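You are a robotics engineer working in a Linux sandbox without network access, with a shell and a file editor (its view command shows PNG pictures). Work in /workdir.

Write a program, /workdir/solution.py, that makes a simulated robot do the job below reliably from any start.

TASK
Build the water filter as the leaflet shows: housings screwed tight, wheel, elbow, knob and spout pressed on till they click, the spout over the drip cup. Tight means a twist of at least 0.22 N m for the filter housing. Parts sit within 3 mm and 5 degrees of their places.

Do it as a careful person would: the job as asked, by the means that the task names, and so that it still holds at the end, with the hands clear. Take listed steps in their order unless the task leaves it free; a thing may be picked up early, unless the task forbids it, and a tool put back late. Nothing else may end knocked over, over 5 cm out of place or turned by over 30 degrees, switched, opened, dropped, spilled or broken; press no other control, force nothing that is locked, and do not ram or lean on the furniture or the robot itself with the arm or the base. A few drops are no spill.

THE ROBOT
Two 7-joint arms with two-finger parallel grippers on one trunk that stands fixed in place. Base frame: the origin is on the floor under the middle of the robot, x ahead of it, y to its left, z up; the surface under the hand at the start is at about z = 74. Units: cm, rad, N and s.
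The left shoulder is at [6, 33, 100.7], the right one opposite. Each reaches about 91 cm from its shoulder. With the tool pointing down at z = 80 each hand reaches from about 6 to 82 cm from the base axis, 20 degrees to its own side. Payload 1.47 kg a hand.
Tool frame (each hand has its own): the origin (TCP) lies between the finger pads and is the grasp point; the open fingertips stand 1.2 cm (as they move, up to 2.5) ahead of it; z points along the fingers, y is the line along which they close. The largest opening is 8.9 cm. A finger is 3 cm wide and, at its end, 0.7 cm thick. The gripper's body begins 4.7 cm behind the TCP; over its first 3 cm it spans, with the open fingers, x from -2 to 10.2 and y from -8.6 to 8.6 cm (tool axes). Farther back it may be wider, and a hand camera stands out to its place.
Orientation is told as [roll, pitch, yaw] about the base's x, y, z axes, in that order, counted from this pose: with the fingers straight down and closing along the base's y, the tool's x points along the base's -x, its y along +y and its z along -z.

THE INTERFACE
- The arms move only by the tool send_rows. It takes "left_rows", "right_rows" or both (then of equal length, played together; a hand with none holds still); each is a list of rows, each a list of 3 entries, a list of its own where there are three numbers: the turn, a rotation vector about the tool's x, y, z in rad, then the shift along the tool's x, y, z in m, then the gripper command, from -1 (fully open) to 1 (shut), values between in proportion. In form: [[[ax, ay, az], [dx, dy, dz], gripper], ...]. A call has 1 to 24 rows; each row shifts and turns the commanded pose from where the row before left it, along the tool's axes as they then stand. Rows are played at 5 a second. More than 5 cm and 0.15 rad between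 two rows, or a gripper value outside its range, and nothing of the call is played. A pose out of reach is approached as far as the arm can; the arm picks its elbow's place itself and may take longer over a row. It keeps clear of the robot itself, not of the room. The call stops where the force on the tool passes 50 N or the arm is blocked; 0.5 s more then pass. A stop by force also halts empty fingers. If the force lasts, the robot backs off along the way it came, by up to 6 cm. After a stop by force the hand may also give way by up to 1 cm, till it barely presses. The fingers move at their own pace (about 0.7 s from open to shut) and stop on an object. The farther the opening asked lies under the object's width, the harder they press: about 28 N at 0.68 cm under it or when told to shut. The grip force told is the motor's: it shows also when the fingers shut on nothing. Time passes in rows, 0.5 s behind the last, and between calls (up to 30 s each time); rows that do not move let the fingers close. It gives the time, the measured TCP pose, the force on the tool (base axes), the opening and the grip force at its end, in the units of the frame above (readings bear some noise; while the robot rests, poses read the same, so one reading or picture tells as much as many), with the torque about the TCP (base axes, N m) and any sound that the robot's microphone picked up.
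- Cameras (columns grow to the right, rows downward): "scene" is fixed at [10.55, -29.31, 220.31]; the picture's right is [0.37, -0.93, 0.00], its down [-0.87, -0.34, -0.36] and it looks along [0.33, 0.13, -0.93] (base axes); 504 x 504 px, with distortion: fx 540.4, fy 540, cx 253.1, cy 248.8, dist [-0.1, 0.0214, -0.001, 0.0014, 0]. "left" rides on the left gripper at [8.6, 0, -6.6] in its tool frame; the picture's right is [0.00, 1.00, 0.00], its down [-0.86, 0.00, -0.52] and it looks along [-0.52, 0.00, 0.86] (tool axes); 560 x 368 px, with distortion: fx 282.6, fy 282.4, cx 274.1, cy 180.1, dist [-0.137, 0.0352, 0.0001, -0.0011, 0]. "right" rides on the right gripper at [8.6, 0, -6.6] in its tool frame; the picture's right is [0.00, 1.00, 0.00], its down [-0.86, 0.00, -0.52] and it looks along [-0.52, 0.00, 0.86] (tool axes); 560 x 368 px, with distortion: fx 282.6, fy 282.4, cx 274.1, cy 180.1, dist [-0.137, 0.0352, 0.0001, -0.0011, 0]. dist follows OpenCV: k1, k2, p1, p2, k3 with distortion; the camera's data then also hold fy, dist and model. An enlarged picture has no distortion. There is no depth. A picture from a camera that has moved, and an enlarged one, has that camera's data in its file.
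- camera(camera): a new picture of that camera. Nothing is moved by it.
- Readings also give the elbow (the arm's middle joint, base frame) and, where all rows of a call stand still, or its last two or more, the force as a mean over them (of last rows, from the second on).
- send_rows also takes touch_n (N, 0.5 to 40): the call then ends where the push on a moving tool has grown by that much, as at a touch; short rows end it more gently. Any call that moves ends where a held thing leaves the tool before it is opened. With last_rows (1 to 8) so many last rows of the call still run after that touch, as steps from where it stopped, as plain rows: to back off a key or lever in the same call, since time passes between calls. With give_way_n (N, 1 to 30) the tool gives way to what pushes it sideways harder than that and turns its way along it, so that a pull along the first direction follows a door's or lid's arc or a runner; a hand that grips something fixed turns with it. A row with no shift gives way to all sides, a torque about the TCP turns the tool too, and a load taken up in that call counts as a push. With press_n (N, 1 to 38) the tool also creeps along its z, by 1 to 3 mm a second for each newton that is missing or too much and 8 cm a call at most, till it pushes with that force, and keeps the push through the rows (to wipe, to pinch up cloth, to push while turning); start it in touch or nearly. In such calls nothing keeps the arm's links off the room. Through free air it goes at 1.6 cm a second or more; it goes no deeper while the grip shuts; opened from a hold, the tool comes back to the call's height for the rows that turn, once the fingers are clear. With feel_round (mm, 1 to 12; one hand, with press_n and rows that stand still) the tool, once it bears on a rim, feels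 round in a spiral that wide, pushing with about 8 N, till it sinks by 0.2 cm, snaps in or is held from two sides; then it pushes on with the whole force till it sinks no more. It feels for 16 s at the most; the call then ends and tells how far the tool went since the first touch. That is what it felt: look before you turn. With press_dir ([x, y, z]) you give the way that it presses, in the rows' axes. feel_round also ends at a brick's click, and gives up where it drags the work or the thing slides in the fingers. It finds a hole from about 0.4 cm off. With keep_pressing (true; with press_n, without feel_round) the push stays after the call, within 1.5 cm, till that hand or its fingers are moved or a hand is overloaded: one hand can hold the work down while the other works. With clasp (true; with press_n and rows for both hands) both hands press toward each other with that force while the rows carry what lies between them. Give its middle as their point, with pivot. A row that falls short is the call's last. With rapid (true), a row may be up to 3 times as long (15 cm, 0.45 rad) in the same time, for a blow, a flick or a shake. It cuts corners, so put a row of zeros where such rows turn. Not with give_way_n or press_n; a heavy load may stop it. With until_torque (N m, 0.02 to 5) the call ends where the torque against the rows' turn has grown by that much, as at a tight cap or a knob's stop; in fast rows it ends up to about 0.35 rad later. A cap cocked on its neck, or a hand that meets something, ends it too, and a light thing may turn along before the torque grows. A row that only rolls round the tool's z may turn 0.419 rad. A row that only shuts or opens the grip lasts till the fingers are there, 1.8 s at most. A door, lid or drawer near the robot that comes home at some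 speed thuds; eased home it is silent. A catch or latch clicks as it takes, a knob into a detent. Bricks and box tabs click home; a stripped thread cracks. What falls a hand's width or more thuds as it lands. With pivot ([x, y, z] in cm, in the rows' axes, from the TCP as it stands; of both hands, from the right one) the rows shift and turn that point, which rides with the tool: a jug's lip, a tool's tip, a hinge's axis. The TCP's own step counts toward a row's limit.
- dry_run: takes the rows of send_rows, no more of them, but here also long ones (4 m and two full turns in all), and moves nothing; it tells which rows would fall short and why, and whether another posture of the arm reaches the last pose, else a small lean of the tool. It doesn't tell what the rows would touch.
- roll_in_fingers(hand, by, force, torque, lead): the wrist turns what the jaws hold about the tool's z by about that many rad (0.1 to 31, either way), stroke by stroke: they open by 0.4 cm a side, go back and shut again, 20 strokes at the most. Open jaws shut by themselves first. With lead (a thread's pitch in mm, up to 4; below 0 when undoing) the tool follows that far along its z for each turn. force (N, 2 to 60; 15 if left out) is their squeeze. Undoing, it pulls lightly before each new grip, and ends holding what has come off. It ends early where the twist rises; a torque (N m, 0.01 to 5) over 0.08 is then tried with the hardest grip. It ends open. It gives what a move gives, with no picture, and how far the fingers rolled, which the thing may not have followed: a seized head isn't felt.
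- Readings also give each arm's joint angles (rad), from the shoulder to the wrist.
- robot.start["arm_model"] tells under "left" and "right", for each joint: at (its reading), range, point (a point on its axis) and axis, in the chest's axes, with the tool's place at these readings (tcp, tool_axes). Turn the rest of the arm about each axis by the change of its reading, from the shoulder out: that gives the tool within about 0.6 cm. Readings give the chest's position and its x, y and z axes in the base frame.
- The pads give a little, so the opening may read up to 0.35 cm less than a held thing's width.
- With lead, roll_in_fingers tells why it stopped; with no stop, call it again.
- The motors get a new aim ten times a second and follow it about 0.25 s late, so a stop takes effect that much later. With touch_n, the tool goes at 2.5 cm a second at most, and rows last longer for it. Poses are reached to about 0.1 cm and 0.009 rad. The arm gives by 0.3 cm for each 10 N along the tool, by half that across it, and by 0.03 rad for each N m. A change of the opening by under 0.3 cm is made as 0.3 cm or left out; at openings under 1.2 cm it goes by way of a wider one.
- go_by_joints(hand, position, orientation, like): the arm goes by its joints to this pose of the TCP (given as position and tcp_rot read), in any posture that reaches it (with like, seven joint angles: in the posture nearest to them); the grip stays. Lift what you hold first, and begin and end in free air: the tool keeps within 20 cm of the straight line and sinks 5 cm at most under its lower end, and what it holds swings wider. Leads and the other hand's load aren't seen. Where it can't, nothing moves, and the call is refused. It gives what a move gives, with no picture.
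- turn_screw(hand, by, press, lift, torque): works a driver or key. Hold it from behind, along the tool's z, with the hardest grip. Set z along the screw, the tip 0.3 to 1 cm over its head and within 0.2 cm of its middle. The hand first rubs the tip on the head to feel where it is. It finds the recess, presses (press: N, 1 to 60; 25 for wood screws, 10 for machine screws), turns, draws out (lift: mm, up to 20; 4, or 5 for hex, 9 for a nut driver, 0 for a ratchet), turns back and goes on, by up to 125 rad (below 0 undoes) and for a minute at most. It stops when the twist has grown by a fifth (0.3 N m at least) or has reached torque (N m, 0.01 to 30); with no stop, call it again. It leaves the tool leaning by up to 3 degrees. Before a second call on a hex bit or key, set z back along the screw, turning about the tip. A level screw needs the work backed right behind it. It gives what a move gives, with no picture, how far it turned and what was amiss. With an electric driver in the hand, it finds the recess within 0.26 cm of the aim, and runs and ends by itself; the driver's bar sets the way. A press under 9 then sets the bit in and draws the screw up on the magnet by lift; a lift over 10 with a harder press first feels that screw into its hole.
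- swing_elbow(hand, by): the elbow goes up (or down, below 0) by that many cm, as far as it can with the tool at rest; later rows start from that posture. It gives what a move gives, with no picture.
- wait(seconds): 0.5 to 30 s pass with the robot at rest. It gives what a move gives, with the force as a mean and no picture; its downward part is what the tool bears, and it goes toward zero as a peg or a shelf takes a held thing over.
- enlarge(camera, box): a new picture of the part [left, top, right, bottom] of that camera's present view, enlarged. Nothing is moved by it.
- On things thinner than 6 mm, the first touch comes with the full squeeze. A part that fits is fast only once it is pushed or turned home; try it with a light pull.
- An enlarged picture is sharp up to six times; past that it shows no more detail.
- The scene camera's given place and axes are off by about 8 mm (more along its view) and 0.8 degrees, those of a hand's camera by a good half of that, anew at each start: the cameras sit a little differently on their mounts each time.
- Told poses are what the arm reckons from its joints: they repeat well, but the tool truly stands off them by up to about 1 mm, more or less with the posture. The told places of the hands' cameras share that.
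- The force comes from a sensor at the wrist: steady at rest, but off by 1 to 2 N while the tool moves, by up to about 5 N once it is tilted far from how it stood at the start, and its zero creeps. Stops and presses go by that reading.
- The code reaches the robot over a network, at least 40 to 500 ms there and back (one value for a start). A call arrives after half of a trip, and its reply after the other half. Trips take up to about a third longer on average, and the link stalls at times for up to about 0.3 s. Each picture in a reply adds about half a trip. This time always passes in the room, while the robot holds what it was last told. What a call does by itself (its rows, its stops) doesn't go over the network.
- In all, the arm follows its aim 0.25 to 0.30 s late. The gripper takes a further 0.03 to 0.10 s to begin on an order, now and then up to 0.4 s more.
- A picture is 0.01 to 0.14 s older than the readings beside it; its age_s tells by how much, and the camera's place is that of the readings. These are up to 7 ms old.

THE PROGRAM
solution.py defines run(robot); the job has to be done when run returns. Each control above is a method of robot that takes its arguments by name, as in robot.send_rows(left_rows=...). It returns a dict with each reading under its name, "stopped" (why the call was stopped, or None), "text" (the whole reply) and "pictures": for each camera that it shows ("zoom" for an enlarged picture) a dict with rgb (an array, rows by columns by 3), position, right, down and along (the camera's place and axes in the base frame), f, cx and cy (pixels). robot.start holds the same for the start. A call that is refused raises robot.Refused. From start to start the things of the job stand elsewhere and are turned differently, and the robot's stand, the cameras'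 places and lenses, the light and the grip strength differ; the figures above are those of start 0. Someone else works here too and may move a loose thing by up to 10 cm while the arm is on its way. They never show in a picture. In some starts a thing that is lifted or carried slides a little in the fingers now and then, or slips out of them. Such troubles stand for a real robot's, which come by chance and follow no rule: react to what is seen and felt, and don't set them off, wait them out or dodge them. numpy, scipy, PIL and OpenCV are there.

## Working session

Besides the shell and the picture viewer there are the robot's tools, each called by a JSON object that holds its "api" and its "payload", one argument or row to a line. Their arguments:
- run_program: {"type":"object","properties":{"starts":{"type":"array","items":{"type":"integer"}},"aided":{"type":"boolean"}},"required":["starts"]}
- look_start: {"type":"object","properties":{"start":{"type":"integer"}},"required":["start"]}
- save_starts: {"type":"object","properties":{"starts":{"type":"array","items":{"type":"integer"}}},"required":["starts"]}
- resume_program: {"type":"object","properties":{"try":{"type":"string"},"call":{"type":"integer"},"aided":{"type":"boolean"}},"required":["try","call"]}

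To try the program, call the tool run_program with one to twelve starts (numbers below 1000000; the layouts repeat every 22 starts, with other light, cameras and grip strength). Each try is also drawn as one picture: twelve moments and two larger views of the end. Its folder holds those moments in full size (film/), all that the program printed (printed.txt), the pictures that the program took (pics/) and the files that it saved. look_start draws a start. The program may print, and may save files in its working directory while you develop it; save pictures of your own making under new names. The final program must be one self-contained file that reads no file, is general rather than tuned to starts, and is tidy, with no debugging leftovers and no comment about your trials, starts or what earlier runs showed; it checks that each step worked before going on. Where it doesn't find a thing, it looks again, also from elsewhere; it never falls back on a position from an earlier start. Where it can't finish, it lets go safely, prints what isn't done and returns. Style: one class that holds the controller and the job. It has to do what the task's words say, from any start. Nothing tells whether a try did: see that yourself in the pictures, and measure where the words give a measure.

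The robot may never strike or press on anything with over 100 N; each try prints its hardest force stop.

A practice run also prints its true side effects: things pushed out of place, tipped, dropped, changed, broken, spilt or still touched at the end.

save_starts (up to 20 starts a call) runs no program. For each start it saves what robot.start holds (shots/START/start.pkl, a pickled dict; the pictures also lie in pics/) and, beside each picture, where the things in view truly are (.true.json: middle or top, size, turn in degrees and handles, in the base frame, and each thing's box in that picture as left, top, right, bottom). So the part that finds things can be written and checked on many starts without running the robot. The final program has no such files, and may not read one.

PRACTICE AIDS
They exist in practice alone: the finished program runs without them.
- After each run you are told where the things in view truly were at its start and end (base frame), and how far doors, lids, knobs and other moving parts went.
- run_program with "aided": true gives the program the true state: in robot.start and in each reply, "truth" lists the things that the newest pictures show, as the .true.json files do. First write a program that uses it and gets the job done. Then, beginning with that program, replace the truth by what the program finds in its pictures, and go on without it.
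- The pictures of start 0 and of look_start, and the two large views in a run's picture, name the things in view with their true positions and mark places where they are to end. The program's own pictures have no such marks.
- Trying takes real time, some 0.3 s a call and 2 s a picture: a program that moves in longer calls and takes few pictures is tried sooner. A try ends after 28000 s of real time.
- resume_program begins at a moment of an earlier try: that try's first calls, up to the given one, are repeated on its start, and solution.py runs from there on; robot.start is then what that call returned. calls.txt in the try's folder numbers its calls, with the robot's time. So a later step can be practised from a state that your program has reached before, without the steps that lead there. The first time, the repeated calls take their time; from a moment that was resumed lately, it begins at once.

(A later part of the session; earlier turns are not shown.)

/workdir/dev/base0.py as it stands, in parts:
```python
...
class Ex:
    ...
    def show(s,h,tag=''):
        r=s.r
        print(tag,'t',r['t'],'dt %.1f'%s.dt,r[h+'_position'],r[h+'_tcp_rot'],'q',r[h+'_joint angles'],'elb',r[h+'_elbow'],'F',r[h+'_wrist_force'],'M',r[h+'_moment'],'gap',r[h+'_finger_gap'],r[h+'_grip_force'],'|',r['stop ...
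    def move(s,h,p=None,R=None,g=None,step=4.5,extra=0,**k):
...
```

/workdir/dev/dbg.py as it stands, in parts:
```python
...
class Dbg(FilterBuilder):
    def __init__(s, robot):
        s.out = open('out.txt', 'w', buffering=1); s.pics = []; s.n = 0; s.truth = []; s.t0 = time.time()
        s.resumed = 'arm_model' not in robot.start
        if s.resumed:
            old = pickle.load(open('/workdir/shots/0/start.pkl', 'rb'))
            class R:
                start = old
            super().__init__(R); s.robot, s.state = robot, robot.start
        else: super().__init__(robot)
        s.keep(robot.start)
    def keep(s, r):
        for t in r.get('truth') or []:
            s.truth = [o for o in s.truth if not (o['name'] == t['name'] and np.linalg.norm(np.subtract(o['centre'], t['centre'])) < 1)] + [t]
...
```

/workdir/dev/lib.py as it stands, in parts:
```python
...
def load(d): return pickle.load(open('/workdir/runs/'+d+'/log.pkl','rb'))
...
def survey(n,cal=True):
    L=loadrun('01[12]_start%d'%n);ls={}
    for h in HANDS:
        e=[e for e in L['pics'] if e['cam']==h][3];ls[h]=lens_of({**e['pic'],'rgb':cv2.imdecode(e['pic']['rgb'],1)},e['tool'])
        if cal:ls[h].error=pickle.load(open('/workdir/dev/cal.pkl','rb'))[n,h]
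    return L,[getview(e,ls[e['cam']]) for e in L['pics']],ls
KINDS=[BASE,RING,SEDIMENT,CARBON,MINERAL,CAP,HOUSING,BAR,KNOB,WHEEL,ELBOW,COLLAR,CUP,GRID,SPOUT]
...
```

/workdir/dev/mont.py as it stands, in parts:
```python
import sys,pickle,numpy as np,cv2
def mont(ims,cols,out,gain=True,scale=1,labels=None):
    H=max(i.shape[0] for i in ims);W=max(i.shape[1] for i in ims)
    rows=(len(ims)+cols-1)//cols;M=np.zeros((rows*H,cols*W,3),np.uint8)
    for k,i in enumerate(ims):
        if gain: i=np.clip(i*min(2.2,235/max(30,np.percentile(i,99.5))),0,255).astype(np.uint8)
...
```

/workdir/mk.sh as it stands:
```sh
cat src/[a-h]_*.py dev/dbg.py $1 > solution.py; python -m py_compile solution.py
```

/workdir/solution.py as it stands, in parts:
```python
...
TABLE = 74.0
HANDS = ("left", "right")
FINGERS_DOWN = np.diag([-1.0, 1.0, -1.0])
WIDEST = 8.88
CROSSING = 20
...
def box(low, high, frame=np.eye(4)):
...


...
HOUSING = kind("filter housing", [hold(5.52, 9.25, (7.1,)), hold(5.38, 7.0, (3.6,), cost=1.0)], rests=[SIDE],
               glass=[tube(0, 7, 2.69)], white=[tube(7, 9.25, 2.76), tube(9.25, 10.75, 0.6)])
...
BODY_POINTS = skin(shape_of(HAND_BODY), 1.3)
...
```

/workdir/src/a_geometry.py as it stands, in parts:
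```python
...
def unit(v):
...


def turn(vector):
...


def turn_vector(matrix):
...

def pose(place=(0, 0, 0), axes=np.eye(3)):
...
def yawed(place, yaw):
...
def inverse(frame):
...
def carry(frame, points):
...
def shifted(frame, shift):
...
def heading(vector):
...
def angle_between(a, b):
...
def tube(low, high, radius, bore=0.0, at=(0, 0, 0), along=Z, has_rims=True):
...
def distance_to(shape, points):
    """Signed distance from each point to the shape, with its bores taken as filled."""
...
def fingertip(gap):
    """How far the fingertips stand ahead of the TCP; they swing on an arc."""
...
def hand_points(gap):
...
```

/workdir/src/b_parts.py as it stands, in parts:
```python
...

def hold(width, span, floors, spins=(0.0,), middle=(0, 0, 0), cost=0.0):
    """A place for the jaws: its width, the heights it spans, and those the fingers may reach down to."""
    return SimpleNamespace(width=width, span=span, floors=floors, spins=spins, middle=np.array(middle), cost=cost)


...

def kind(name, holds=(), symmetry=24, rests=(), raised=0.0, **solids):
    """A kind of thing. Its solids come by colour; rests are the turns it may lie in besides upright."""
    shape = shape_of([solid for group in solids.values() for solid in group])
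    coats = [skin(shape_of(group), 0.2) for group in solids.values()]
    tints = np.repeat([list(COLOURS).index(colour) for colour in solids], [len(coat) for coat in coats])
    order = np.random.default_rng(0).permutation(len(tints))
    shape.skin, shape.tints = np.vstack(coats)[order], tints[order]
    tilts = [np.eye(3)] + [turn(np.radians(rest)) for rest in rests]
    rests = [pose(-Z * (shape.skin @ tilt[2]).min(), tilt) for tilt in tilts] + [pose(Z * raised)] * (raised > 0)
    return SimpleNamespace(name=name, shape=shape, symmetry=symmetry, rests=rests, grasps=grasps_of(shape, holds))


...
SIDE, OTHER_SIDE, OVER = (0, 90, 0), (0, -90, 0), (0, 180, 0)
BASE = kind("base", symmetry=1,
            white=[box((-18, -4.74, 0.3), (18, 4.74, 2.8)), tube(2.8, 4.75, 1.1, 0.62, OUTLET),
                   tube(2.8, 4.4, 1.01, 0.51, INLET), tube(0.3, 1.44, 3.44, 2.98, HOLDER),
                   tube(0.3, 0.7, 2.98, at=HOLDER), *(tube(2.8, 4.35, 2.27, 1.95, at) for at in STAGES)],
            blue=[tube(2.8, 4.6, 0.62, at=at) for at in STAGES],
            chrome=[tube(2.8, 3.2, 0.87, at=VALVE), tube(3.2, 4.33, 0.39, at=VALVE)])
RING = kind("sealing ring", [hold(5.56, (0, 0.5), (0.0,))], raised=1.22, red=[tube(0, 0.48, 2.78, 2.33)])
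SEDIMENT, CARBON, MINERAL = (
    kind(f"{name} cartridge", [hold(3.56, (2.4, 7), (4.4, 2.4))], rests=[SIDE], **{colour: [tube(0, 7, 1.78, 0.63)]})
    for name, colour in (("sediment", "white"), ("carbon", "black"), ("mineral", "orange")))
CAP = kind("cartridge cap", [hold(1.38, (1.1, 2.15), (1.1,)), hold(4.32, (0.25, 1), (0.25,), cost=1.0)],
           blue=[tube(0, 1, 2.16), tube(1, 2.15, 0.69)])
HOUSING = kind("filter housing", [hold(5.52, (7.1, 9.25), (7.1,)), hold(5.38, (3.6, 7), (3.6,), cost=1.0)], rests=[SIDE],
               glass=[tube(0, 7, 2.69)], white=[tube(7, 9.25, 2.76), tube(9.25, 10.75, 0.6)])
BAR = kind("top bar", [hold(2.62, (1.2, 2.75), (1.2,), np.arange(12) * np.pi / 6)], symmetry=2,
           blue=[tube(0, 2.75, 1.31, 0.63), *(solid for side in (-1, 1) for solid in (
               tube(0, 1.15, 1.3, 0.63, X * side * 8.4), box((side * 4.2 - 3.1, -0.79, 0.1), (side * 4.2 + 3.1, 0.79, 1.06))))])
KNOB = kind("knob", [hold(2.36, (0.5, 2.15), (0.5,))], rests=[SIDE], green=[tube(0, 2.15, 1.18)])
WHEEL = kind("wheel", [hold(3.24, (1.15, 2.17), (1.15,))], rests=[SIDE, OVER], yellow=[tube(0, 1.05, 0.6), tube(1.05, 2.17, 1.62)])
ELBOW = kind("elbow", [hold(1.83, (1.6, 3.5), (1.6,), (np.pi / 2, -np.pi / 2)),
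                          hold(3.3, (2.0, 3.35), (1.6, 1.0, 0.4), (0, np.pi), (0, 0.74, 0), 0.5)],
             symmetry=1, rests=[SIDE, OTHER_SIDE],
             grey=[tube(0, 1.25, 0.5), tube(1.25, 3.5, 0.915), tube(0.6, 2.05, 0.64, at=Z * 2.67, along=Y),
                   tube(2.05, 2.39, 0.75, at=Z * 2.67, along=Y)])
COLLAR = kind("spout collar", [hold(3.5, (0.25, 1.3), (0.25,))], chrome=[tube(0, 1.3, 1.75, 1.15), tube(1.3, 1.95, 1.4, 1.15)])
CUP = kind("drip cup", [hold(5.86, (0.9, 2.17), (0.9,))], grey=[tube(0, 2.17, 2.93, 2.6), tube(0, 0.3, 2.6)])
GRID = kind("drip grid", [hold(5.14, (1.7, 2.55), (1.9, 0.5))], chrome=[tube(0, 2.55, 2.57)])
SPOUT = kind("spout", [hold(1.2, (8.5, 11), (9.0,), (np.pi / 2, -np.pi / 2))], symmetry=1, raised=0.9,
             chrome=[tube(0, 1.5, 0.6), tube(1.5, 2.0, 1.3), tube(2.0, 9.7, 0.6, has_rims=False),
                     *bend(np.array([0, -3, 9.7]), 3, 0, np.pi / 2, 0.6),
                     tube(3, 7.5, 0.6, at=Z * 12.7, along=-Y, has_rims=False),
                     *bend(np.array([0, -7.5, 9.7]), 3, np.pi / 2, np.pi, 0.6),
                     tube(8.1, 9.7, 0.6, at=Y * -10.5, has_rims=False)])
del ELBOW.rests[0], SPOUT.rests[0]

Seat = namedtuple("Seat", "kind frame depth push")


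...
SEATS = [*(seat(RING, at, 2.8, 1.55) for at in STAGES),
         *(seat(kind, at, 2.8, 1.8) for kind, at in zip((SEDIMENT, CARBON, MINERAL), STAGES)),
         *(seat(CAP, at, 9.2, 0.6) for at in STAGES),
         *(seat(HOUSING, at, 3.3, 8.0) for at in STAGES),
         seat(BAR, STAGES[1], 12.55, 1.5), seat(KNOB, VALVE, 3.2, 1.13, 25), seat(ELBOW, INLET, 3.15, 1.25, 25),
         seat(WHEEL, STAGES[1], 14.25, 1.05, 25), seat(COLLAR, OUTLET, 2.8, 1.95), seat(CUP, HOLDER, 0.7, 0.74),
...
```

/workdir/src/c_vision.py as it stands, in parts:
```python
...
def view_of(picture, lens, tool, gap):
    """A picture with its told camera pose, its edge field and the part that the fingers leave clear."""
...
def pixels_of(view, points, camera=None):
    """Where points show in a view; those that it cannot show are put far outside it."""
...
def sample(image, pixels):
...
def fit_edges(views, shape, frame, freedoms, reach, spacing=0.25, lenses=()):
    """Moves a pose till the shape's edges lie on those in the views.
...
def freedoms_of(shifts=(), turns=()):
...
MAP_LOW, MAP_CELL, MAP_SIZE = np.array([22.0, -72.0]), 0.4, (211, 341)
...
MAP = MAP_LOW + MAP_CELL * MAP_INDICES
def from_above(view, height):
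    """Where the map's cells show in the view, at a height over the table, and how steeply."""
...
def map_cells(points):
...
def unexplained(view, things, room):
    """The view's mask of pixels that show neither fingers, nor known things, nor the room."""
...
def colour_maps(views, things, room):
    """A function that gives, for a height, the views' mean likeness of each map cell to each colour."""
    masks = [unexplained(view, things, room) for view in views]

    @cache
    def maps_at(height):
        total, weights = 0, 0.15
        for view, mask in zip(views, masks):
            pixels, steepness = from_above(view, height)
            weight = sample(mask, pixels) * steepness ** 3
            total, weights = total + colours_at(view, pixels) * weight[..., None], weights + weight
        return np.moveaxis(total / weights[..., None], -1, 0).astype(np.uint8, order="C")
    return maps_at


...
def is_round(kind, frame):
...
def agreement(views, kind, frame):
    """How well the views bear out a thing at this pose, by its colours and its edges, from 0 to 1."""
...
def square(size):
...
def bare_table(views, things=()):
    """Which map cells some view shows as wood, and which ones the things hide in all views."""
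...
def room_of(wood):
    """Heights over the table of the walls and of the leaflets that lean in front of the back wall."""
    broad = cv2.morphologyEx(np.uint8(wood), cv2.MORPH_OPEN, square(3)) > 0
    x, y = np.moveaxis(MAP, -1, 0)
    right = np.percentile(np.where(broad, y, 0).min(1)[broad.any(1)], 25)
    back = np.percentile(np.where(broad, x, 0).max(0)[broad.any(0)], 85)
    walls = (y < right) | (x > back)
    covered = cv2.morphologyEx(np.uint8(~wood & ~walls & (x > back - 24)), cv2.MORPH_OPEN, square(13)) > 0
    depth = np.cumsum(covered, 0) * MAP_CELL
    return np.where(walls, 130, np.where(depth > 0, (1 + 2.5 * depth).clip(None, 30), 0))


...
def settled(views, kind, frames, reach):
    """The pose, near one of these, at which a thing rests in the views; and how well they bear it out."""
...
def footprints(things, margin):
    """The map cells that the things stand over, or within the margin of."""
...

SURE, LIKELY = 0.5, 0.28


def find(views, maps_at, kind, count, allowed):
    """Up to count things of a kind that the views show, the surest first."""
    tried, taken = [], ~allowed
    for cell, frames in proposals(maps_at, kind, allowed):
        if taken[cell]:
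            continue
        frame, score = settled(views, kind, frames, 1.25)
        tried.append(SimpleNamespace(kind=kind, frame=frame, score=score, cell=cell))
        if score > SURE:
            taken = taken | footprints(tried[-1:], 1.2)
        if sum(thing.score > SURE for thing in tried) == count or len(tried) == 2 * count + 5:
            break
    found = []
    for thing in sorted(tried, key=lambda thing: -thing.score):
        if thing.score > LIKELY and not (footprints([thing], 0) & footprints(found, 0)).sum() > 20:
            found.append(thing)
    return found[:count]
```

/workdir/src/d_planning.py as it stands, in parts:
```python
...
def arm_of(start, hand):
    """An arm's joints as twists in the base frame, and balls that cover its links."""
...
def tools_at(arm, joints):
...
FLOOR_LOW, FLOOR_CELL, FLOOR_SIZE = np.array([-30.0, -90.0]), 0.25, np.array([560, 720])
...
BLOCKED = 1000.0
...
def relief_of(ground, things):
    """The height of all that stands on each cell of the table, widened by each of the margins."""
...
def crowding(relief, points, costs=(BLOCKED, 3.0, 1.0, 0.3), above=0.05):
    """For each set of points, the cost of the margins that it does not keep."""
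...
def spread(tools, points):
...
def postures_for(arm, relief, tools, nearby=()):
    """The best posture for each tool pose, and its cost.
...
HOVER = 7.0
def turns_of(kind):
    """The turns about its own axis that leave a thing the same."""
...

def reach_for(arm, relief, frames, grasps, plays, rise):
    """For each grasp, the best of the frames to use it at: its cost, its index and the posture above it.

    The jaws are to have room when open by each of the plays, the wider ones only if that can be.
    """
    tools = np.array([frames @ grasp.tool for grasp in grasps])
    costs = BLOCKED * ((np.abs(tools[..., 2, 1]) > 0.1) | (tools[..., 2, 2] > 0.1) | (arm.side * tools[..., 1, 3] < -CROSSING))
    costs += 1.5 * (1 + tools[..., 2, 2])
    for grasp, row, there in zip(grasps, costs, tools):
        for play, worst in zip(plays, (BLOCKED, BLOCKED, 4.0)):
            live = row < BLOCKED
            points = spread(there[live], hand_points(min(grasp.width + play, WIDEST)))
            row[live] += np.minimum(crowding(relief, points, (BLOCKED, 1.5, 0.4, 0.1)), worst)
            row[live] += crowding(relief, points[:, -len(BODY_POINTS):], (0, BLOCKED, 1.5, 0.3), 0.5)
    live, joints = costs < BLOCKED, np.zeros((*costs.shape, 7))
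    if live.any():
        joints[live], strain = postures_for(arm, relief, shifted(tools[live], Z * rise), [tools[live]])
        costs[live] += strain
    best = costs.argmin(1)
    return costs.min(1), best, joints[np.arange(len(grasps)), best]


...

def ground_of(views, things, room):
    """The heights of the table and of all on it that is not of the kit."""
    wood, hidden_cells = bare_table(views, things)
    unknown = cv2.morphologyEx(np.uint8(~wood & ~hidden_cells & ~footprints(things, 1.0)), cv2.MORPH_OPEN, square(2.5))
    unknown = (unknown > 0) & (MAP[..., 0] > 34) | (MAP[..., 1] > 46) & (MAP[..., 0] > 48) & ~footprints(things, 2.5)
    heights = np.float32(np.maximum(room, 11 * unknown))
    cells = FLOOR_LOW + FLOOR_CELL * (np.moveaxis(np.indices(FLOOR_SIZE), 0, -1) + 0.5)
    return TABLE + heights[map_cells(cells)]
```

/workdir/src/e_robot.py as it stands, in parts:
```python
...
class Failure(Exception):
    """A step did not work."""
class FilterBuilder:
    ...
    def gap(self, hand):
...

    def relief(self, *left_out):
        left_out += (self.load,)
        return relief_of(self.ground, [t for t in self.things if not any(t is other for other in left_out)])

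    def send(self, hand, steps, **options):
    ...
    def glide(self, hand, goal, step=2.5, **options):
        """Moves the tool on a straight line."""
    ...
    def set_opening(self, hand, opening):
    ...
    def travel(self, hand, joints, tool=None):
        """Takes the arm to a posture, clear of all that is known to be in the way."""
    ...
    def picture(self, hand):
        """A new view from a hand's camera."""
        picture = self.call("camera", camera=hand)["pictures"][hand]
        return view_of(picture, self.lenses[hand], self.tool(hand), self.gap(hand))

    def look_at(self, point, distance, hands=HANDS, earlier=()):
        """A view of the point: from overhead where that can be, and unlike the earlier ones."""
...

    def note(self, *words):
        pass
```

```bash
cd /workdir && python - <<'E'
p='src/b_parts.py';s=open(p).read()
a=s.index('def hold(');b=s.index('def kind(')
s=s[:a]+'''def hold(width, span, floors, spins=(0.0,), at=(0, 0, 0), turned=(0, 0, 0), cost=0.0):
    """A line that the jaws can close on: its width, its span, and the floors the fingers may reach down to."""
    return SimpleNamespace(width=width, span=span, floors=floors, spins=spins, cost=cost,
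                           frame=pose(at, turn(np.radians(turned))))


def grasps_of(shape, holds):
    """The tool poses in which a shape can be gripped, the best first."""
    grasps = []
    for hold, lean, back in product(holds, np.radians(np.arange(-90, 91, 15)), (0, 0.75, 1.5)):
        side, tip, axes = 1 if lean >= 0 else -1, fingertip(hold.width), turn(Y * lean) @ FINGERS_DOWN
        for (rank, floor), spin in product(enumerate(hold.floors), hold.spins):
            corner = np.array([side * (1.55 * np.cos(2 * lean) + back), 0, floor])
            tool = pose(corner - axes @ [-1.55 * side, 0, tip], axes)
            x, _, z = carry(inverse(tool), np.outer(np.linspace(*hold.span, 20), Z)).T
            covered = np.mean((np.abs(x) < 1.3) & (z < tip) & (z > tip - 4.3))
            tool = hold.frame @ yawed((0, 0, 0), spin) @ tool
            if covered > 0.45 and distance_to(shape, carry(tool, hand_points(hold.width + 0.3)[::2])).min() > 0:
                cost = hold.cost + 0.5 * rank + 1.5 * abs(lean) + 0.3 * (side < 0) + 0.5 * back + 2 * (1 - covered)
                grasps.append(SimpleNamespace(tool=tool, width=hold.width, lean=angle_between(tool[:3, 2], -Z), cost=cost))
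    return sorted(grasps, key=lambda grasp: grasp.cost)


'''+s[b:]
s=s.replace('''[hold(3.56, (2.4, 7), (4.4, 2.4))]''','''[hold(3.56, (4.4, 7), (4.4,)), hold(3.56, (2.4, 5), (2.4,), cost=1.0)]''')
s=s.replace('''hold(5.38, (3.6, 7), (3.6,), cost=1.0)], rests''','''hold(5.38, (3.6, 6.2), (3.6,), cost=1.0),
                                  hold(5.38, (-3.4, -0.8), (-3.4,), turned=OVER, cost=2.0)], rests''')
s=s.replace('''[hold(2.36, (0.5, 2.15), (0.5,))]''','''[hold(2.36, (0.5, 2.15), (0.5,)), hold(2.36, (-1.65, 0), (-1.65,), turned=OVER, cost=2.0)]''')
s=s.replace('''[hold(3.24, (1.15, 2.17), (1.15,))], rests''','''[hold(3.24, (1.15, 2.17), (1.15, 0.5)), hold(3.24, (-2.1, -1.1), (-2.1, -2.7), turned=OVER, cost=2.0),
                       hold(2.17, (-0.5, 0.5), (-0.7,), at=Z * 1.085, turned=(90, 0, 0), cost=2.5)],
             rests''')
s=s.replace('''hold(3.3, (2.0, 3.35), (1.6, 1.0, 0.4), (0, np.pi), (0, 0.74, 0), 0.5)],''','''hold(3.3, (2.0, 3.35), (1.6, 1.0, 0.4), (0, np.pi), Y * 0.74, cost=0.5),
                       *(hold(3.3, (-0.6, 0.6), (-0.75,), (0, np.pi), (0, 0.74, 2.67), side, 1.5) for side in (SIDE, OTHER_SIDE)),
                       *(hold(3.5, (-0.45, 0.45), (-0.75,), (np.pi / 2, -np.pi / 2), Z * 1.75, side, 2.5) for side in (SIDE, OTHER_SIDE))],''')
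s=s.replace('np.arange(12) * np.pi / 6)], symmetry=2','np.arange(6) * np.pi / 6)], symmetry=2')
open(p,'w').write(s)
p='src/d_planning.py';s=open(p).read()
a=s.index('def reach_for(');b=s.index('def ground_of(')
s=s[:a]+'''def way_up(tools):
    """The steepest way by which open jaws can leave what stands between them."""
    return unit(Z - tools[..., :3, 1] * tools[..., 2:3, 1])


def raised(tools, rise):
    tools = tools.copy()
    tools[..., :3, 3] += rise * way_up(tools)
    return tools


def within_reach(arm, tools):
    """A quick test that rules out most tool poses that the arm cannot take."""
    wrists = tools[..., :3, 3] - 22 * tools[..., :3, 2]
    return ((np.abs(tools[..., 2, 1]) < 0.6) & (tools[..., 2, 2] < 0.1) & (arm.side * tools[..., 1, 3] > -CROSSING)
            & (np.linalg.norm(wrists - arm.shoulder, axis=-1) < 73))


def reach_for(arm, relief, frames, grasps, plays, rise):
    """For each grasp, the best of the frames to use it at: its cost, its index and the posture above it.

    The jaws are to have room when open by each of the plays; by a third one only if that can be.
    """
    tools = np.array([frames @ grasp.tool for grasp in grasps])
    costs = BLOCKED * ~within_reach(arm, tools) + 1.5 * (1 + tools[..., 2, 2]) + 3 * np.abs(tools[..., 2, 1])
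    for grasp, row, there in zip(grasps, costs, tools):
        for play, worst in zip(plays, (BLOCKED, BLOCKED, 3.0)):
            live, fingers_at = row < BLOCKED, hand_points(min(grasp.width + play, WIDEST))[:-len(BODY_POINTS)]
            row[live] += crowding(relief, spread(there[live], fingers_at), (worst, 0.8, 0.3, 0.1))
        for share in (0, 0.4, 1):
            live = (row < BLOCKED) & ((share == 0) | (np.abs(there[:, 2, 1]) > 0.1))
            row[live] += crowding(relief, spread(raised(there[live], share * rise), BODY_POINTS), (0, BLOCKED, 3, 0.7), 0.5)
    live, joints = costs < BLOCKED, np.zeros((*costs.shape, 7))
    if live.any():
        joints[live], strain = postures_for(arm, relief, raised(tools[live], rise), [tools[live]])
        costs[live] += strain
    best = costs.argmin(1)
    return costs.min(1), best, joints[np.arange(len(grasps)), best]


def best_move(arms, thing, here, goals=None, there=None, rise=HOVER, most_lean=np.pi):
    """The best way for one hand to take a thing and, with goals, bring it to one of them; or None.

    here and there are the reliefs that hold at both ends.
    """
    frames, moves = thing.frame @ turns_of(thing.kind), []
    for hand, arm in arms.items():
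        grasps = [grasp for grasp in thing.kind.grasps if grasp.lean <= most_lean and all(
            within_reach(arm, ends @ grasp.tool).any() for ends in (frames, goals) if ends is not None)]
        for batch in (grasps[first:first + 8] for first in range(0, len(grasps), 8)):
            if moves and min(move.cost for move in moves) < batch[0].cost + 2:
                break
            costs, starts, postures = reach_for(arm, here, frames, batch, (0, 1.0, 2.4), HOVER)
            live, ends = np.flatnonzero(costs < BLOCKED), np.zeros(len(batch), int)
            if len(live) and goals is not None:
                leaving, ends[live], _ = reach_for(arm, there, goals, [batch[index] for index in live], (0, 0.7), rise)
                costs[live] += leaving
            moves += [SimpleNamespace(cost=cost + grasp.cost, hand=hand, grasp=grasp, frame=frames[start], joints=joints, end=end)
                      for cost, grasp, start, joints, end in zip(costs, batch, starts, postures, ends) if cost < BLOCKED]
    return min(moves, key=lambda move: move.cost, default=None)


'''+s[b:]
open(p,'w').write(s)
E
cd dev; cat > t14.py <<'E'
from lib import *
det={**pickle.load(open('deta.pkl','rb')),**pickle.load(open('detb.pkl','rb'))};G=pickle.load(open('ground.pkl','rb'))
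st=pickle.load(open('/workdir/shots/0/start.pkl','rb'));arms={h:arm_of(st,h) for h in HANDS}
def pick(t,r):
    m=best_move(arms,t,r);return (round(m.cost),m.hand[0],round(np.degrees(m.grasp.lean))) if m else (99,)
a=arms['left'];q=np.random.default_rng(0).uniform(*a.limits,(20000,7));T=tools_at(a,q);print(np.linalg.norm(T[:,:3,3]-22*T[:,:3,2]-a.shoulder,axis=1).max(),[len(k.grasps) for k in KINDS])
for n in eval(sys.argv[1]):
    things=[SimpleNamespace(kind=k,frame=f,done=False) for k in KINDS for f,_ in det[n,k.name]]
    B=things[0].frame;g=G[n];t0=time.time();print(n,end=': ')
    for t in things[1:]:
        f=pick(t,relief_of(g,[o for o in things if o is not t]))
        if f[0]>9:
            print(t.kind.name.split()[-1],t.frame[:2,3].round(),f,'nospout',pick(t,relief_of(g,[o for o in things if o is not t and o.kind is not SPOUT])),'alone',pick(t,relief_of(g,[])),'noroom',pick(t,relief_of(g*0+74,[])),end='; ')
    print('%.0fs'%(time.time()-t0))
E
(python t14.py "range(22,32)" > /tmp/a.txt & python t14.py "range(32,42)" > /tmp/b.txt; wait); cat /tmp/a.txt /tmp/b.txt
```

```text
72.92521064684446 [0, 8, 64, 64, 64, 32, 94, 150, 56, 120, 480, 18, 24, 38, 47]
22: 1s
23: 1s
24: elbow [ 78. -41.] (99,) nospout (3, 'r', 90) alone (3, 'r', 90) noroom (2, 'r', 105); 1s
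25: 1s
26: wheel [ 78. -43.] (99,) nospout (1, 'r', 15) alone (1, 'r', 15) noroom (1, 'r', 15); elbow [ 78. -36.] (99,) nospout (2, 'r', 90) alone (2, 'r', 90) noroom (2, 'r', 90); 2s
27: elbow [ 64. -48.] (99,) nospout (7, 'r', 60) alone (6, 'r', 30) noroom (2, 'r', 90); 2s
28: housing [84. 25.] (99,) nospout (99,) alone (8, 'l', 105) noroom (4, 'l', 150); elbow [ 78. -35.] (99,) nospout (2, 'r', 90) alone (2, 'r', 90) noroom (2, 'r', 90); grid [ 80. -31.] (99,) nospout (1, 'r', 15) alone (1, 'r', 15) noroom (1, 'r', 15); 2s
29: elbow [ 82. -32.] (99,) nospout (4, 'r', 90) alone (4, 'r', 90) noroom (2, 'r', 75); 1s
30: cup [ 91. -32.] (99,) nospout (3, 'r', 45) alone (3, 'r', 45) noroom (2, 'r', 45); 1s
31: 1s
72.92521064684446 [0, 8, 64, 64, 64, 32, 94, 150, 56, 120, 480, 18, 24, 38, 47]
32: 1s
33: 1s
34: cap [ 80. -43.] (99,) nospout (2, 'r', 15) alone (2, 'r', 15) noroom (1, 'r', 15); housing [84. 19.] (12, 'l', 105) nospout (12, 'l', 105) alone (5, 'l', 90) noroom (5, 'l', 90); elbow [ 79. -37.] (99,) nospout (3, 'r', 105) alone (3, 'r', 105) noroom (2, 'r', 105); 2s
35: elbow [ 77. -45.] (11, 'r', 90) nospout (4, 'r', 90) alone (4, 'r', 90) noroom (2, 'r', 105); 1s
36: 1s
37: 1s
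38: collar [ 88. -28.] (99,) nospout (12, 'r', 45) alone (12, 'r', 45) noroom (2, 'r', 30); grid [69. 44.] (99,) nospout (99,) alone (99,) noroom (0, 'l', 0); 1s
39: wheel [ 81. -43.] (99,) nospout (2, 'r', 30) alone (2, 'r', 30) noroom (1, 'r', 15); 1s
40: elbow [ 74. -34.] (10, 'r', 135) nospout (4, 'r', 105) alone (2, 'r', 105) noroom (2, 'r', 90); 1s
41: housing [83. 34.] (99,) nospout (99,) alone (6, 'l', 120) noroom (4, 'l', 150); elbow [ 82. -28.] (99,) nospout (10, 'r', 90) alone (6, 'r', 90) noroom (3, 'r', 90); grid [ 80. -37.] (99,) nospout (1, 'r', 15) alone (1, 'r', 15) noroom (1, 'r', 15); 1s
```

```bash
cd /workdir/dev; cat > t15.py <<'E'
from lib import *
det={**pickle.load(open('deta.pkl','rb')),**pickle.load(open('detb.pkl','rb'))};G=pickle.load(open('ground.pkl','rb'))
st=pickle.load(open('/workdir/shots/0/start.pkl','rb'));arms={h:arm_of(st,h) for h in HANDS}
def pick(t,r):
    m=best_move(arms,t,r);return round(m.cost) if m else 99
for n in eval(sys.argv[1]):
    things=[SimpleNamespace(kind=k,frame=f,done=False) for k in KINDS for f,_ in det[n,k.name]]
    g=G[n];sp=things[-1];F=sp.frame
    for t in things[1:-1]:
        sp.frame=F
        if t.kind is HOUSING or t.frame[1,3]>0 or pick(t,relief_of(g,[o for o in things if o is not t]))<9: continue
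        print(n,t.kind.name,t.frame[:2,3].round(),'spout',F[:2,3].round(1),end=' | ')
        for d in(0,10,15.5):
            for y in (0,45,90,180,-90,-45):
                sp.frame=F@yawed((0,-d,0),np.radians(y));print('%2d'%pick(t,relief_of(g,[o for o in things if o is not t])),end=' ')
            print('|',end=' ')
        print()
E
(python t15.py "range(22,31)" > /tmp/a.txt & python t15.py "range(31,42)" > /tmp/b.txt; wait); cat /tmp/a.txt /tmp/b.txt
cat > s2.py <<'E'
from lib import *
det={**pickle.load(open('deta.pkl','rb')),**pickle.load(open('detb.pkl','rb'))}
ims=[]
for n in range(22,42,2):
    L,V,ls=survey(n);F=det[n,'spout'][0][0]
    v=V[1];g=np.stack(np.meshgrid(np.arange(5,-21,-.04),np.arange(-4,4,.04)),-1);P=carry(F,np.dstack([g[...,1],g[...,0],0*g[...,0]+76.4-F[2,3]]))
    ims.append(sample(v.raw,pixels_of(v,P)))
mont(ims,2,'/workdir/v/a.png')
E
python s2.py
```

```text
24 elbow [ 78. -41.] spout [ 71.6 -42.1] | 99 99 99 99 99 99 |  4  4  6 99 99  6 |  3  3  3 99  3  3 | 
26 wheel [ 78. -43.] spout [ 71.4 -42.6] | 99  6  4  5 99 99 |  2  2  2 99  3  3 |  1  1  1  6  1  1 | 
26 elbow [ 78. -36.] spout [ 71.4 -42.6] | 99  2  2  2  9 99 | 99 99 99 99 99 99 |  2  2  2 99  2  2 | 
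27 elbow [ 64. -48.] spout [ 72.2 -39.4] | 99 99 99 99 99 99 |  7  7  7 99  7  7 |  7  7  7 99  7  7 | 
28 elbow [ 78. -35.] spout [ 71.4 -42.5] | 99  5  2  2 99 99 | 99 99 99 99 99 99 |  2  2  2 99  2  2 | 
28 drip grid [ 80. -31.] spout [ 71.4 -42.5] | 99  1  1  1  1  4 | 99  6  4  9 99 99 |  2  2  2 99  8  2 | 
29 elbow [ 82. -32.] spout [ 71.6 -42.2] | 99  4  4  4 99 99 | 99 99 11 99 99 99 |  4  4  4 99  6  4 | 
30 drip cup [ 91. -32.] spout [ 70.2 -43. ] | 99 99  9  4 10 99 |  4  4  4 99 99  4 |  3  3  3 99  9  3 | 
34 cartridge cap [ 80. -43.] spout [ 71.9 -42.7] | 99  9  9  9 99 99 |  3  2  2 99  5  5 |  2  2  2 99  2  2 | 
34 elbow [ 79. -37.] spout [ 71.9 -42.7] | 99  3  3  3 99 99 |  3  3  3 99 99  5 |  3  3  3 99  3  3 | 
35 elbow [ 77. -45.] spout [ 70.4 -43.3] | 11 11 11 11 99 99 |  4  4  4 11 99 99 |  4  4  4  5  5  4 | 
38 spout collar [ 88. -28.] spout [ 71.1 -41.5] | 99 99 99 13 99 99 | 12 12 12 99 99 12 | 12 12 12 13 99 12 | 
39 wheel [ 81. -43.] spout [ 74.  -48.3] | 99 99 10  6 10 99 |  5  5  5 99 99 99 |  2  2  2 99  2  2 | 
40 elbow [ 74. -34.] spout [ 71.6 -52. ] | 10  4  4  4  4  4 | 99 99 12  7  7 99 | 99 99 99 99 99 99 | 
41 elbow [ 82. -28.] spout [ 71.3 -43. ] | 99 16 10 10 10 10 | 99 99 99 99 99 99 | 99 99 99 99 99 99 | 
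41 drip grid [ 80. -37.] spout [ 71.3 -43. ] | 99  1  1  1  2 99 |  8  3  3 99 99 99 |  1  1  1 99  1  1 | 
```

View /workdir/v/a.png

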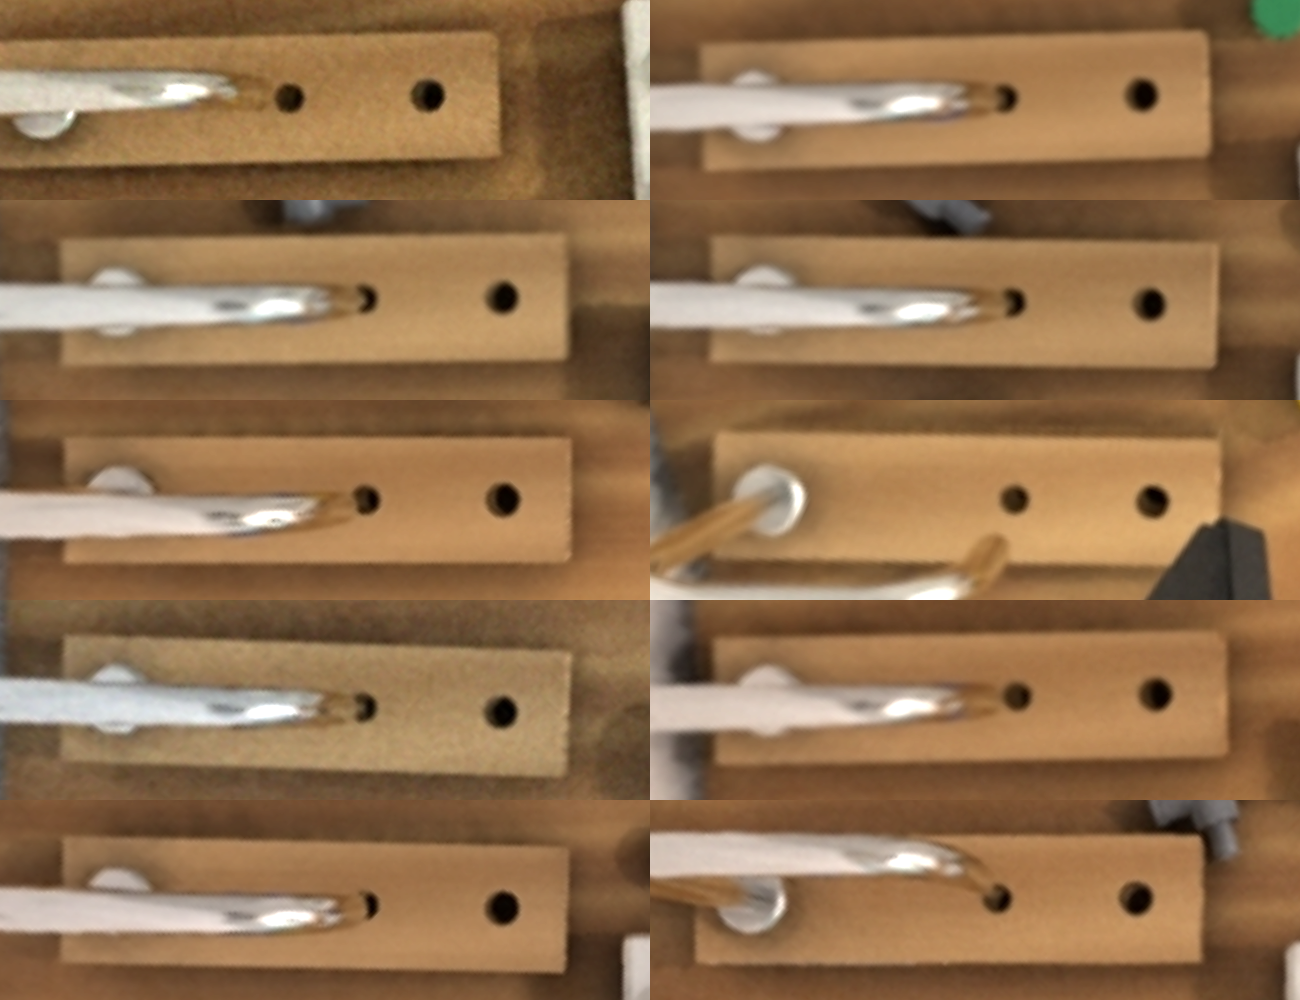

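```bash
cd /workdir && python - <<'E'
p='src/b_parts.py';s=open(p).read()
s=s.replace('''del ELBOW.rests[0]''','''STAND = kind("spout's stand", symmetry=1, wood=[box((-2.55, -17.8, 0), (2.55, 2.5, 2.4))],
             black=[tube(2.4, 2.41, 0.56, at=Y * -9.7), tube(2.4, 2.41, 0.66, at=Y * -15.2)])
del ELBOW.rests[0]''')
open(p,'w').write(s)
p='src/c_vision.py';s=open(p).read()
s=s.replace('''    masks = [unexplained(view, things, room) for view in views]
''','''    masks = [unexplained(view, things, cv2.erode(room, square(7))) for view in views]
''')
s=s.replace('np.where(depth > 0, (1 + 2.5 * depth).clip(None, 30), 0))','np.where(depth > 0, (1 + 2.5 * depth).clip(None, 30), 0)).astype(np.float32)')
s=s.replace('tried.append(SimpleNamespace(kind=kind, frame=frame, score=score, cell=cell))','tried.append(Thing(kind, frame, score))')
s=s.replace('''SURE, LIKELY = 0.5, 0.28
''','''SURE, LIKELY = 0.5, 0.28
''')
open(p,'w').write(s)
p='src/b_parts.py';s=open(p).read()
s=s.replace('''Seat = namedtuple(''','''def thing_at(kind, frame, score=1.0):
    """A thing on the table; it has a seat once it is built in, a hand and a pose in it while it is held."""
    return SimpleNamespace(kind=kind, frame=frame, score=score, seat=None, hand=None, in_hand=None)


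Seat = namedtuple(''').replace('SPOUT.rests[0]\n\n','SPOUT.rests[0]\n\n\n')
open(p,'w').write(s)
p='src/c_vision.py';s=open(p).read();s=s.replace('Thing(kind','thing_at(kind');open(p,'w').write(s)
p='src/e_robot.py';s=open(p).read()
s=s[:s.index('    def note(')].rstrip()+'\n'
s=s.replace('''        return view_of(picture, self.lenses[hand], self.tool(hand), self.gap(hand))
''','''        if self.load is not None:
            self.load.frame = self.tool(self.load.hand) @ self.load.in_hand
        return view_of(picture, self.lenses[hand], self.tool(hand), self.gap(hand))
''')
s=s.replace('''    def relief(self, *left_out):
        left_out += (self.load,)
        return relief_of(self.ground, [t for t in self.things if not any(t is other for other in left_out)])
''','''    def others(self, *left_out):
        return [thing for thing in self.things if not any(thing is other for other in left_out)]

    def relief(self, *left_out):
        return relief_of(self.ground, self.others(self.load, *left_out))
''')
open(p,'w').write(s)
E
cat > src/f_finding.py <<'E'

    def among_others(self, views, thing=None):
        """The views, told what may hide this thing in them."""
        for view in views:
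            view.blockers = [(other.kind.shape, other.frame) for other in self.others(thing)]
        return views

    def look_round(self):
        """Views that cover the table."""
        views = []
        for hand, spots in (("right", ((46, -30), (82, -32), (80, -30), (56, -4))),
                            ("left", ((56, 4), (80, 30), (82, 32), (46, 28)))):
            for spot in spots:
                near = [view for view in views[-1:] if spot[0] > 70]
                views.append(self.look_at(np.array([*spot, TABLE]), 42, [hand], near))
        for _ in range(3):
            unseen = (np.abs(MAP - [64, -6]) < [34, 52]).all(-1)
            for view in views:
                pixels, steepness = from_above(view, 0)
                unseen &= (sample(view.clear, pixels) == 0) | (steepness < 0.55)
            unseen = cv2.GaussianBlur(np.float32(unseen), (0, 0), 4 / MAP_CELL)
            if unseen.max() > 0.2:
                spot = MAP[np.unravel_index(unseen.argmax(), MAP_SIZE)].clip((40, -44), (88, 40))
                views.append(self.look_at(np.array([*spot, TABLE]), 40, earlier=views))
        return views

    def search(self, views, kinds, within=True):
        """Adds those things of the listed kinds that the views show."""
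        for group in SEARCH_ORDER:
            wanted = [(kind, sum(kind is other for other in kinds)) for kind in group]
            maps_at = colour_maps(views, self.things, self.room) if any(count for _, count in wanted) else None
            for kind, count in wanted:
                if count:
                    taken = footprints([thing for thing in self.things if thing.kind is not STAND], 0.4)
                    allowed = (self.room == 0) & (MAP[..., 0] > 28) & within & (~taken | (kind is SPOUT))
                    self.things += find(self.among_others(views), maps_at, kind, count, allowed)

    def survey(self):
        """Finds the room, the kit and the true places of the cameras on the hands."""
        views = self.look_round()
        self.room = room_of(bare_table(views)[0])
        self.search(views, [BASE])
        self.base = self.things[0]
        self.ground = TABLE + on_floor(np.maximum(self.room, 14))
        close = []
        for hand in HANDS:
            earlier = []
            for _ in range(3):
                earlier.append(self.look_at(self.base.frame[:3, 3] + 3 * Z, 27, [hand], earlier))
            close += earlier
        for reach in (0.8, 0.3):
            self.base.frame = fit_edges(self.among_others(views + close, self.base), BASE.shape, self.base.frame,
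                                        freedoms_of([X, Y], [Z * 0.03]), reach, 0.4, list(self.lenses.values()))[0]
        self.search(views + close[::3], [seat.kind for seat in SEATS])
        for spout in [thing for thing in self.things if thing.kind is SPOUT]:
            guess = shifted(spout.frame, Z * (TABLE - spout.frame[2, 3]))
            self.things.append(thing_at(STAND, settled(self.among_others(views), STAND, [guess], 0.5)[0]))
        self.ground = ground_of(views + close, self.things, self.room)

    def note(self, *words):
        pass
E
cat > src/g_handling.py <<'E'

    # ------------------------------------------------------------ handling

    def refit(self, thing, views, reach=0.4):
        """Fits a resting thing's place to new views, if they bear it out."""
        turns = [] if is_round(thing.kind, thing.frame) else [Z * reach / thing.kind.shape.half.max() / 3]
        frame = fit_edges(self.among_others(views, thing), thing.kind.shape, thing.frame,
                          freedoms_of([reach * X, reach * Y], turns), reach, thing.kind.shape.half.max() ** 0.5 / 10)[0]
        score = agreement(views, thing.kind, frame)
        self.note("refit", thing.kind.name, (frame - thing.frame)[:3, 3], round(score, 2))
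        if score > LIKELY:
            thing.frame = frame
        return score > LIKELY

    def refit_load(self, view):
        """Fits the held thing's pose in the fingers to a new view."""
        load, (x, y, z) = self.load, view.tool[:3, :3].T
        freedoms = freedoms_of([0.3 * x, 0.03 * y, 0.06 * Z], [0.015 * y])
        frame = fit_edges(self.among_others([view], load), load.kind.shape, load.frame, freedoms, 0.3, 0.12)[0]
        score = agreement([view], load.kind, frame)
        self.note("load", (frame - load.frame)[:3, 3] @ view.tool[:3, :3], turn_vector(frame[:3, :3] @ load.frame[:3, :3].T) @ y, round(score, 2))
        load.frame, load.in_hand = frame, inverse(view.tool) @ frame
        return score

    def take(self, thing, move, squeeze=WIDEST):
        hand, grasp, relief = move.hand, move.grasp, self.relief(thing)
        tool = move.frame @ grasp.tool
        on_thing = inverse(thing.frame) @ tool
        plays = np.array([2.4, 2.0, 1.6, 1.3, 1.0])
        openings = np.minimum(grasp.width + plays, WIDEST).round(1)
        costs = [crowding(relief, carry(tool, hand_points(opening)), (BLOCKED, 1, 0, 0)) for opening in openings]
        self.set_opening(hand, openings[np.argmin(costs - 0.5 * plays)])
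        self.travel(hand, move.joints, raised(tool, HOVER))
        if not self.refit(thing, [self.picture(hand)]):
            raise Failure(f"the {thing.kind.name} is not where it was")
        self.glide(hand, raised(thing.frame @ on_thing, min(HOVER, 3.5)))
        if self.glide(hand, thing.frame @ on_thing, 0.6, touch_n=5):
            self.note("touched on the way down")
        self.set_opening(hand, grasp.width - squeeze)
        thing.hand, thing.in_hand, self.load = hand, inverse(self.tool(hand)) @ thing.frame, thing
        thing.in_hand[1, 3] = inverse(on_thing)[1, 3]
        thing.grasp = grasp

    def lift(self, rise):
        hand = self.load.hand
        self.glide(hand, shifted(self.tool(hand), Z * rise), 1.5)

    def bring_over(self, goals, rise):
        """Carries the load to above the handiest of the goals; returns that goal's index."""
        load = self.load
        grasp = SimpleNamespace(tool=inverse(load.in_hand), width=load.grasp.width)
        costs, ends, joints = reach_for(self.arms[load.hand], self.relief(), shifted(goals, 0.25 * Z), [grasp], (0, 0.7), rise)
        self.note("bring", costs)
        if costs[0] >= BLOCKED:
            raise Failure(f"the {load.kind.name} cannot be brought to its place")
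        self.travel(load.hand, joints[0])
        return ends[0]

    def let_go(self, rise=5.0):
        load, hand = self.load, self.load.hand
        self.set_opening(hand, load.grasp.width + 0.8)
        load.frame, self.load = self.tool(hand) @ load.in_hand, None
        self.glide(hand, raised(self.tool(hand), rise), 1.5)
E
python - <<'E'
p='/workdir/src/d_planning.py';s=open(p).read()
a=s.index('    heights = np.float32(np.maximum(room')
s=s[:a]+'''    heights = np.float32(np.maximum(room, 11 * unknown))
    rings = [thing.frame[:2, 3] for thing in things if thing.kind is RING and thing.frame[2, 3] > TABLE + 1]
    if len(rings) > 1:
        first, last = max(product(rings, rings), key=lambda pair: np.linalg.norm(pair[0] - pair[1]))
        along, across = np.moveaxis((MAP - (first + last) / 2) @ turn(Z * heading(last - first))[:2, :2], -1, 0)
        heights[(np.abs(along) < np.linalg.norm(last - first) / 2 + 4) & (np.abs(across) < 1.9)] = 1.2
    return TABLE + on_floor(heights)


def on_floor(heights):
    """A map of heights, spread over the finer cells of the floor."""
    return heights[map_cells(FLOOR_LOW + FLOOR_CELL * (np.moveaxis(np.indices(FLOOR_SIZE), 0, -1) + 0.5))]
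'''
open(p,'w').write(s)
p='/workdir/src/b_parts.py';s=open(p).read()
s=s.replace('''SPOUT.rests[0]
''','''SPOUT.rests[0]
SEARCH_ORDER = [[BASE], [BAR, RING, CAP, MINERAL, KNOB, WHEEL, HOUSING], [CUP, SEDIMENT, CARBON, GRID, COLLAR], [ELBOW, SPOUT]]
''',1)
open(p,'w').write(s)
p='/workdir/dev/dbg.py';s=open(p).read()
s=s.replace('''    def keep(s, r):''','''    def checkpoint(s, tag):
        import os, copy
        os.makedirs('/workdir/ck', exist_ok=True)
        d = {k: v for k, v in vars(s).items() if k not in ('robot', 'state', 'out', 'pics', 't0', 'resumed')}
        class P(pickle.Pickler):
            def persistent_id(p, o):
                for k, v in globals().items():
                    if k.isupper() and v is o and isinstance(o, SimpleNamespace): return k
                for i, v in enumerate(SEATS):
                    if v is o: return 'SEATS[%d]' % i
        import gzip
        with gzip.open('/workdir/ck/%s.gz' % s.key(), 'wb', 1) as f: P(f).dump(d)
        s.note('CHECKPOINT', tag, 'call', s.n, 't', s.state['t'])
    def key(s): return '_'.join('%.0f' % v for v in (*s.state['left_position'], *s.state['right_position'])) + '_%.0f' % s.state['t']
    def restore(s):
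        import gzip, glob
        class U(pickle.Unpickler):
            def persistent_load(p, k): return eval(k)
        here = np.array(s.key().split('_'), float)
        f = min(glob.glob('/workdir/ck/*.gz'), key=lambda f: np.abs(np.array(f[12:-3].split('_'), float) - here).sum())
        vars(s).update(U(gzip.open(f)).load()); s.note('restored', f, s.key())
    def keep(s, r):''')
s=s.replace("        s.keep(robot.start)\n","        if s.resumed: s.restore()\n        s.keep(robot.start)\n")
open(p,'w').write(s)
E
cat > dev/x2.py <<'E'
def main(s):
    s.survey()
    for t in s.things: s.note(t.kind.name, t.frame[:3, 3], round(t.score, 2))
    s.glide('right', s.tool('right'))
    s.checkpoint('survey')
    seat = SEATS[0]
    ring = min([t for t in s.things if t.kind is RING], key=lambda t: -t.frame[1, 3])
    goals = s.base.frame @ seat.frame @ turns_of(RING)
    r = s.relief(ring)
    m = best_move(s.arms, ring, r, shifted(goals, .25 * Z), r, 4)
    s.note(m.hand, m.cost, m.grasp.lean)
    s.take(ring, m, -0.4)
    for o in (5.5, 5.2, 4.9, 4.5, 0):
        s.set_opening(m.hand, o); s.picture(m.hand)
    s.set_opening(m.hand, 6.5); s.picture(m.hand)
E
sh mk.sh dev/x2.py
```

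```text
(no output)
```

{"api": "run_program", "payload": {
  "starts": [25],
  "aided": true
}}

```text
start 25: the program ran to its end; ended at 95 s after 54 calls; force stops 0; side effects: none; picture: runs/013_start25/film.png
truly, at the start (base frame, cm): water filter base middle [61.4, -3.5, 76.4], turned -90.0 degrees; sealing ring middle [54.4, 35.5, 75.4], turned 90.0 degrees; sediment cartridge middle [83.6, 21.8, 77.5], turned -102.0 degrees; cartridge cap middle [47.4, -4.4, 75.1], turned 124.0 degrees; sealing ring middle [54.4, 28.0, 75.4], turned 90.0 degrees; carbon cartridge middle [37.7, 8.1, 77.5], turned 68.0 degrees; cartridge cap middle [53.1, -26.7, 75.1], turned -171.0 degrees; sealing ring middle [54.4, 20.5, 75.4], turned 90.0 degrees; mineral cartridge middle [61.6, 28.0, 77.5], turned 55.0 degrees; cartridge cap middle [37.9, -29.4, 75.1], turned 109.0 degrees; top bar middle [74.6, -8.7, 75.4], turned -98.0 degrees; spout collar middle [47.6, -16.8, 75.0], turned -6.0 degrees; drip cup middle [38.7, -10.9, 75.1], turned 10.0 degrees; drip grid middle [45.7, -42.9, 75.3], turned -75.0 degrees; filter housing middle [72.0, 28.3, 76.7], turned -57.0 degrees; filter housing middle [43.2, 31.3, 76.7], turned -134.0 degrees
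truly, at the end (base frame, cm): water filter base middle [61.4, -3.5, 76.4], turned -90.0 degrees; sealing ring middle [54.5, 35.5, 75.4], turned 90.0 degrees; sediment cartridge middle [83.6, 21.8, 77.5], turned -102.0 degrees; cartridge cap middle [47.4, -4.4, 75.1], turned 124.0 degrees; sealing ring middle [54.4, 28.0, 75.4], turned 90.0 degrees; carbon cartridge middle [37.7, 8.1, 77.5], turned 68.0 degrees; cartridge cap middle [53.1, -26.7, 75.1], turned -171.0 degrees; sealing ring middle [54.4, 20.5, 75.4], turned 90.0 degrees; mineral cartridge middle [61.6, 28.0, 77.5], turned 55.0 degrees; cartridge cap middle [37.9, -29.4, 75.1], turned 109.0 degrees; top bar middle [74.6, -8.7, 75.4], turned -98.0 degrees; spout collar middle [47.6, -16.8, 75.0], turned -6.0 degrees; drip cup middle [38.7, -10.9, 75.1], turned 10.0 degrees; drip grid middle [45.7, -42.9, 75.3], turned -75.0 degrees; filter housing middle [72.0, 28.3, 76.7], turned -57.0 degrees; filter housing middle [43.2, 31.3, 76.7], turned -134.0 degrees
```

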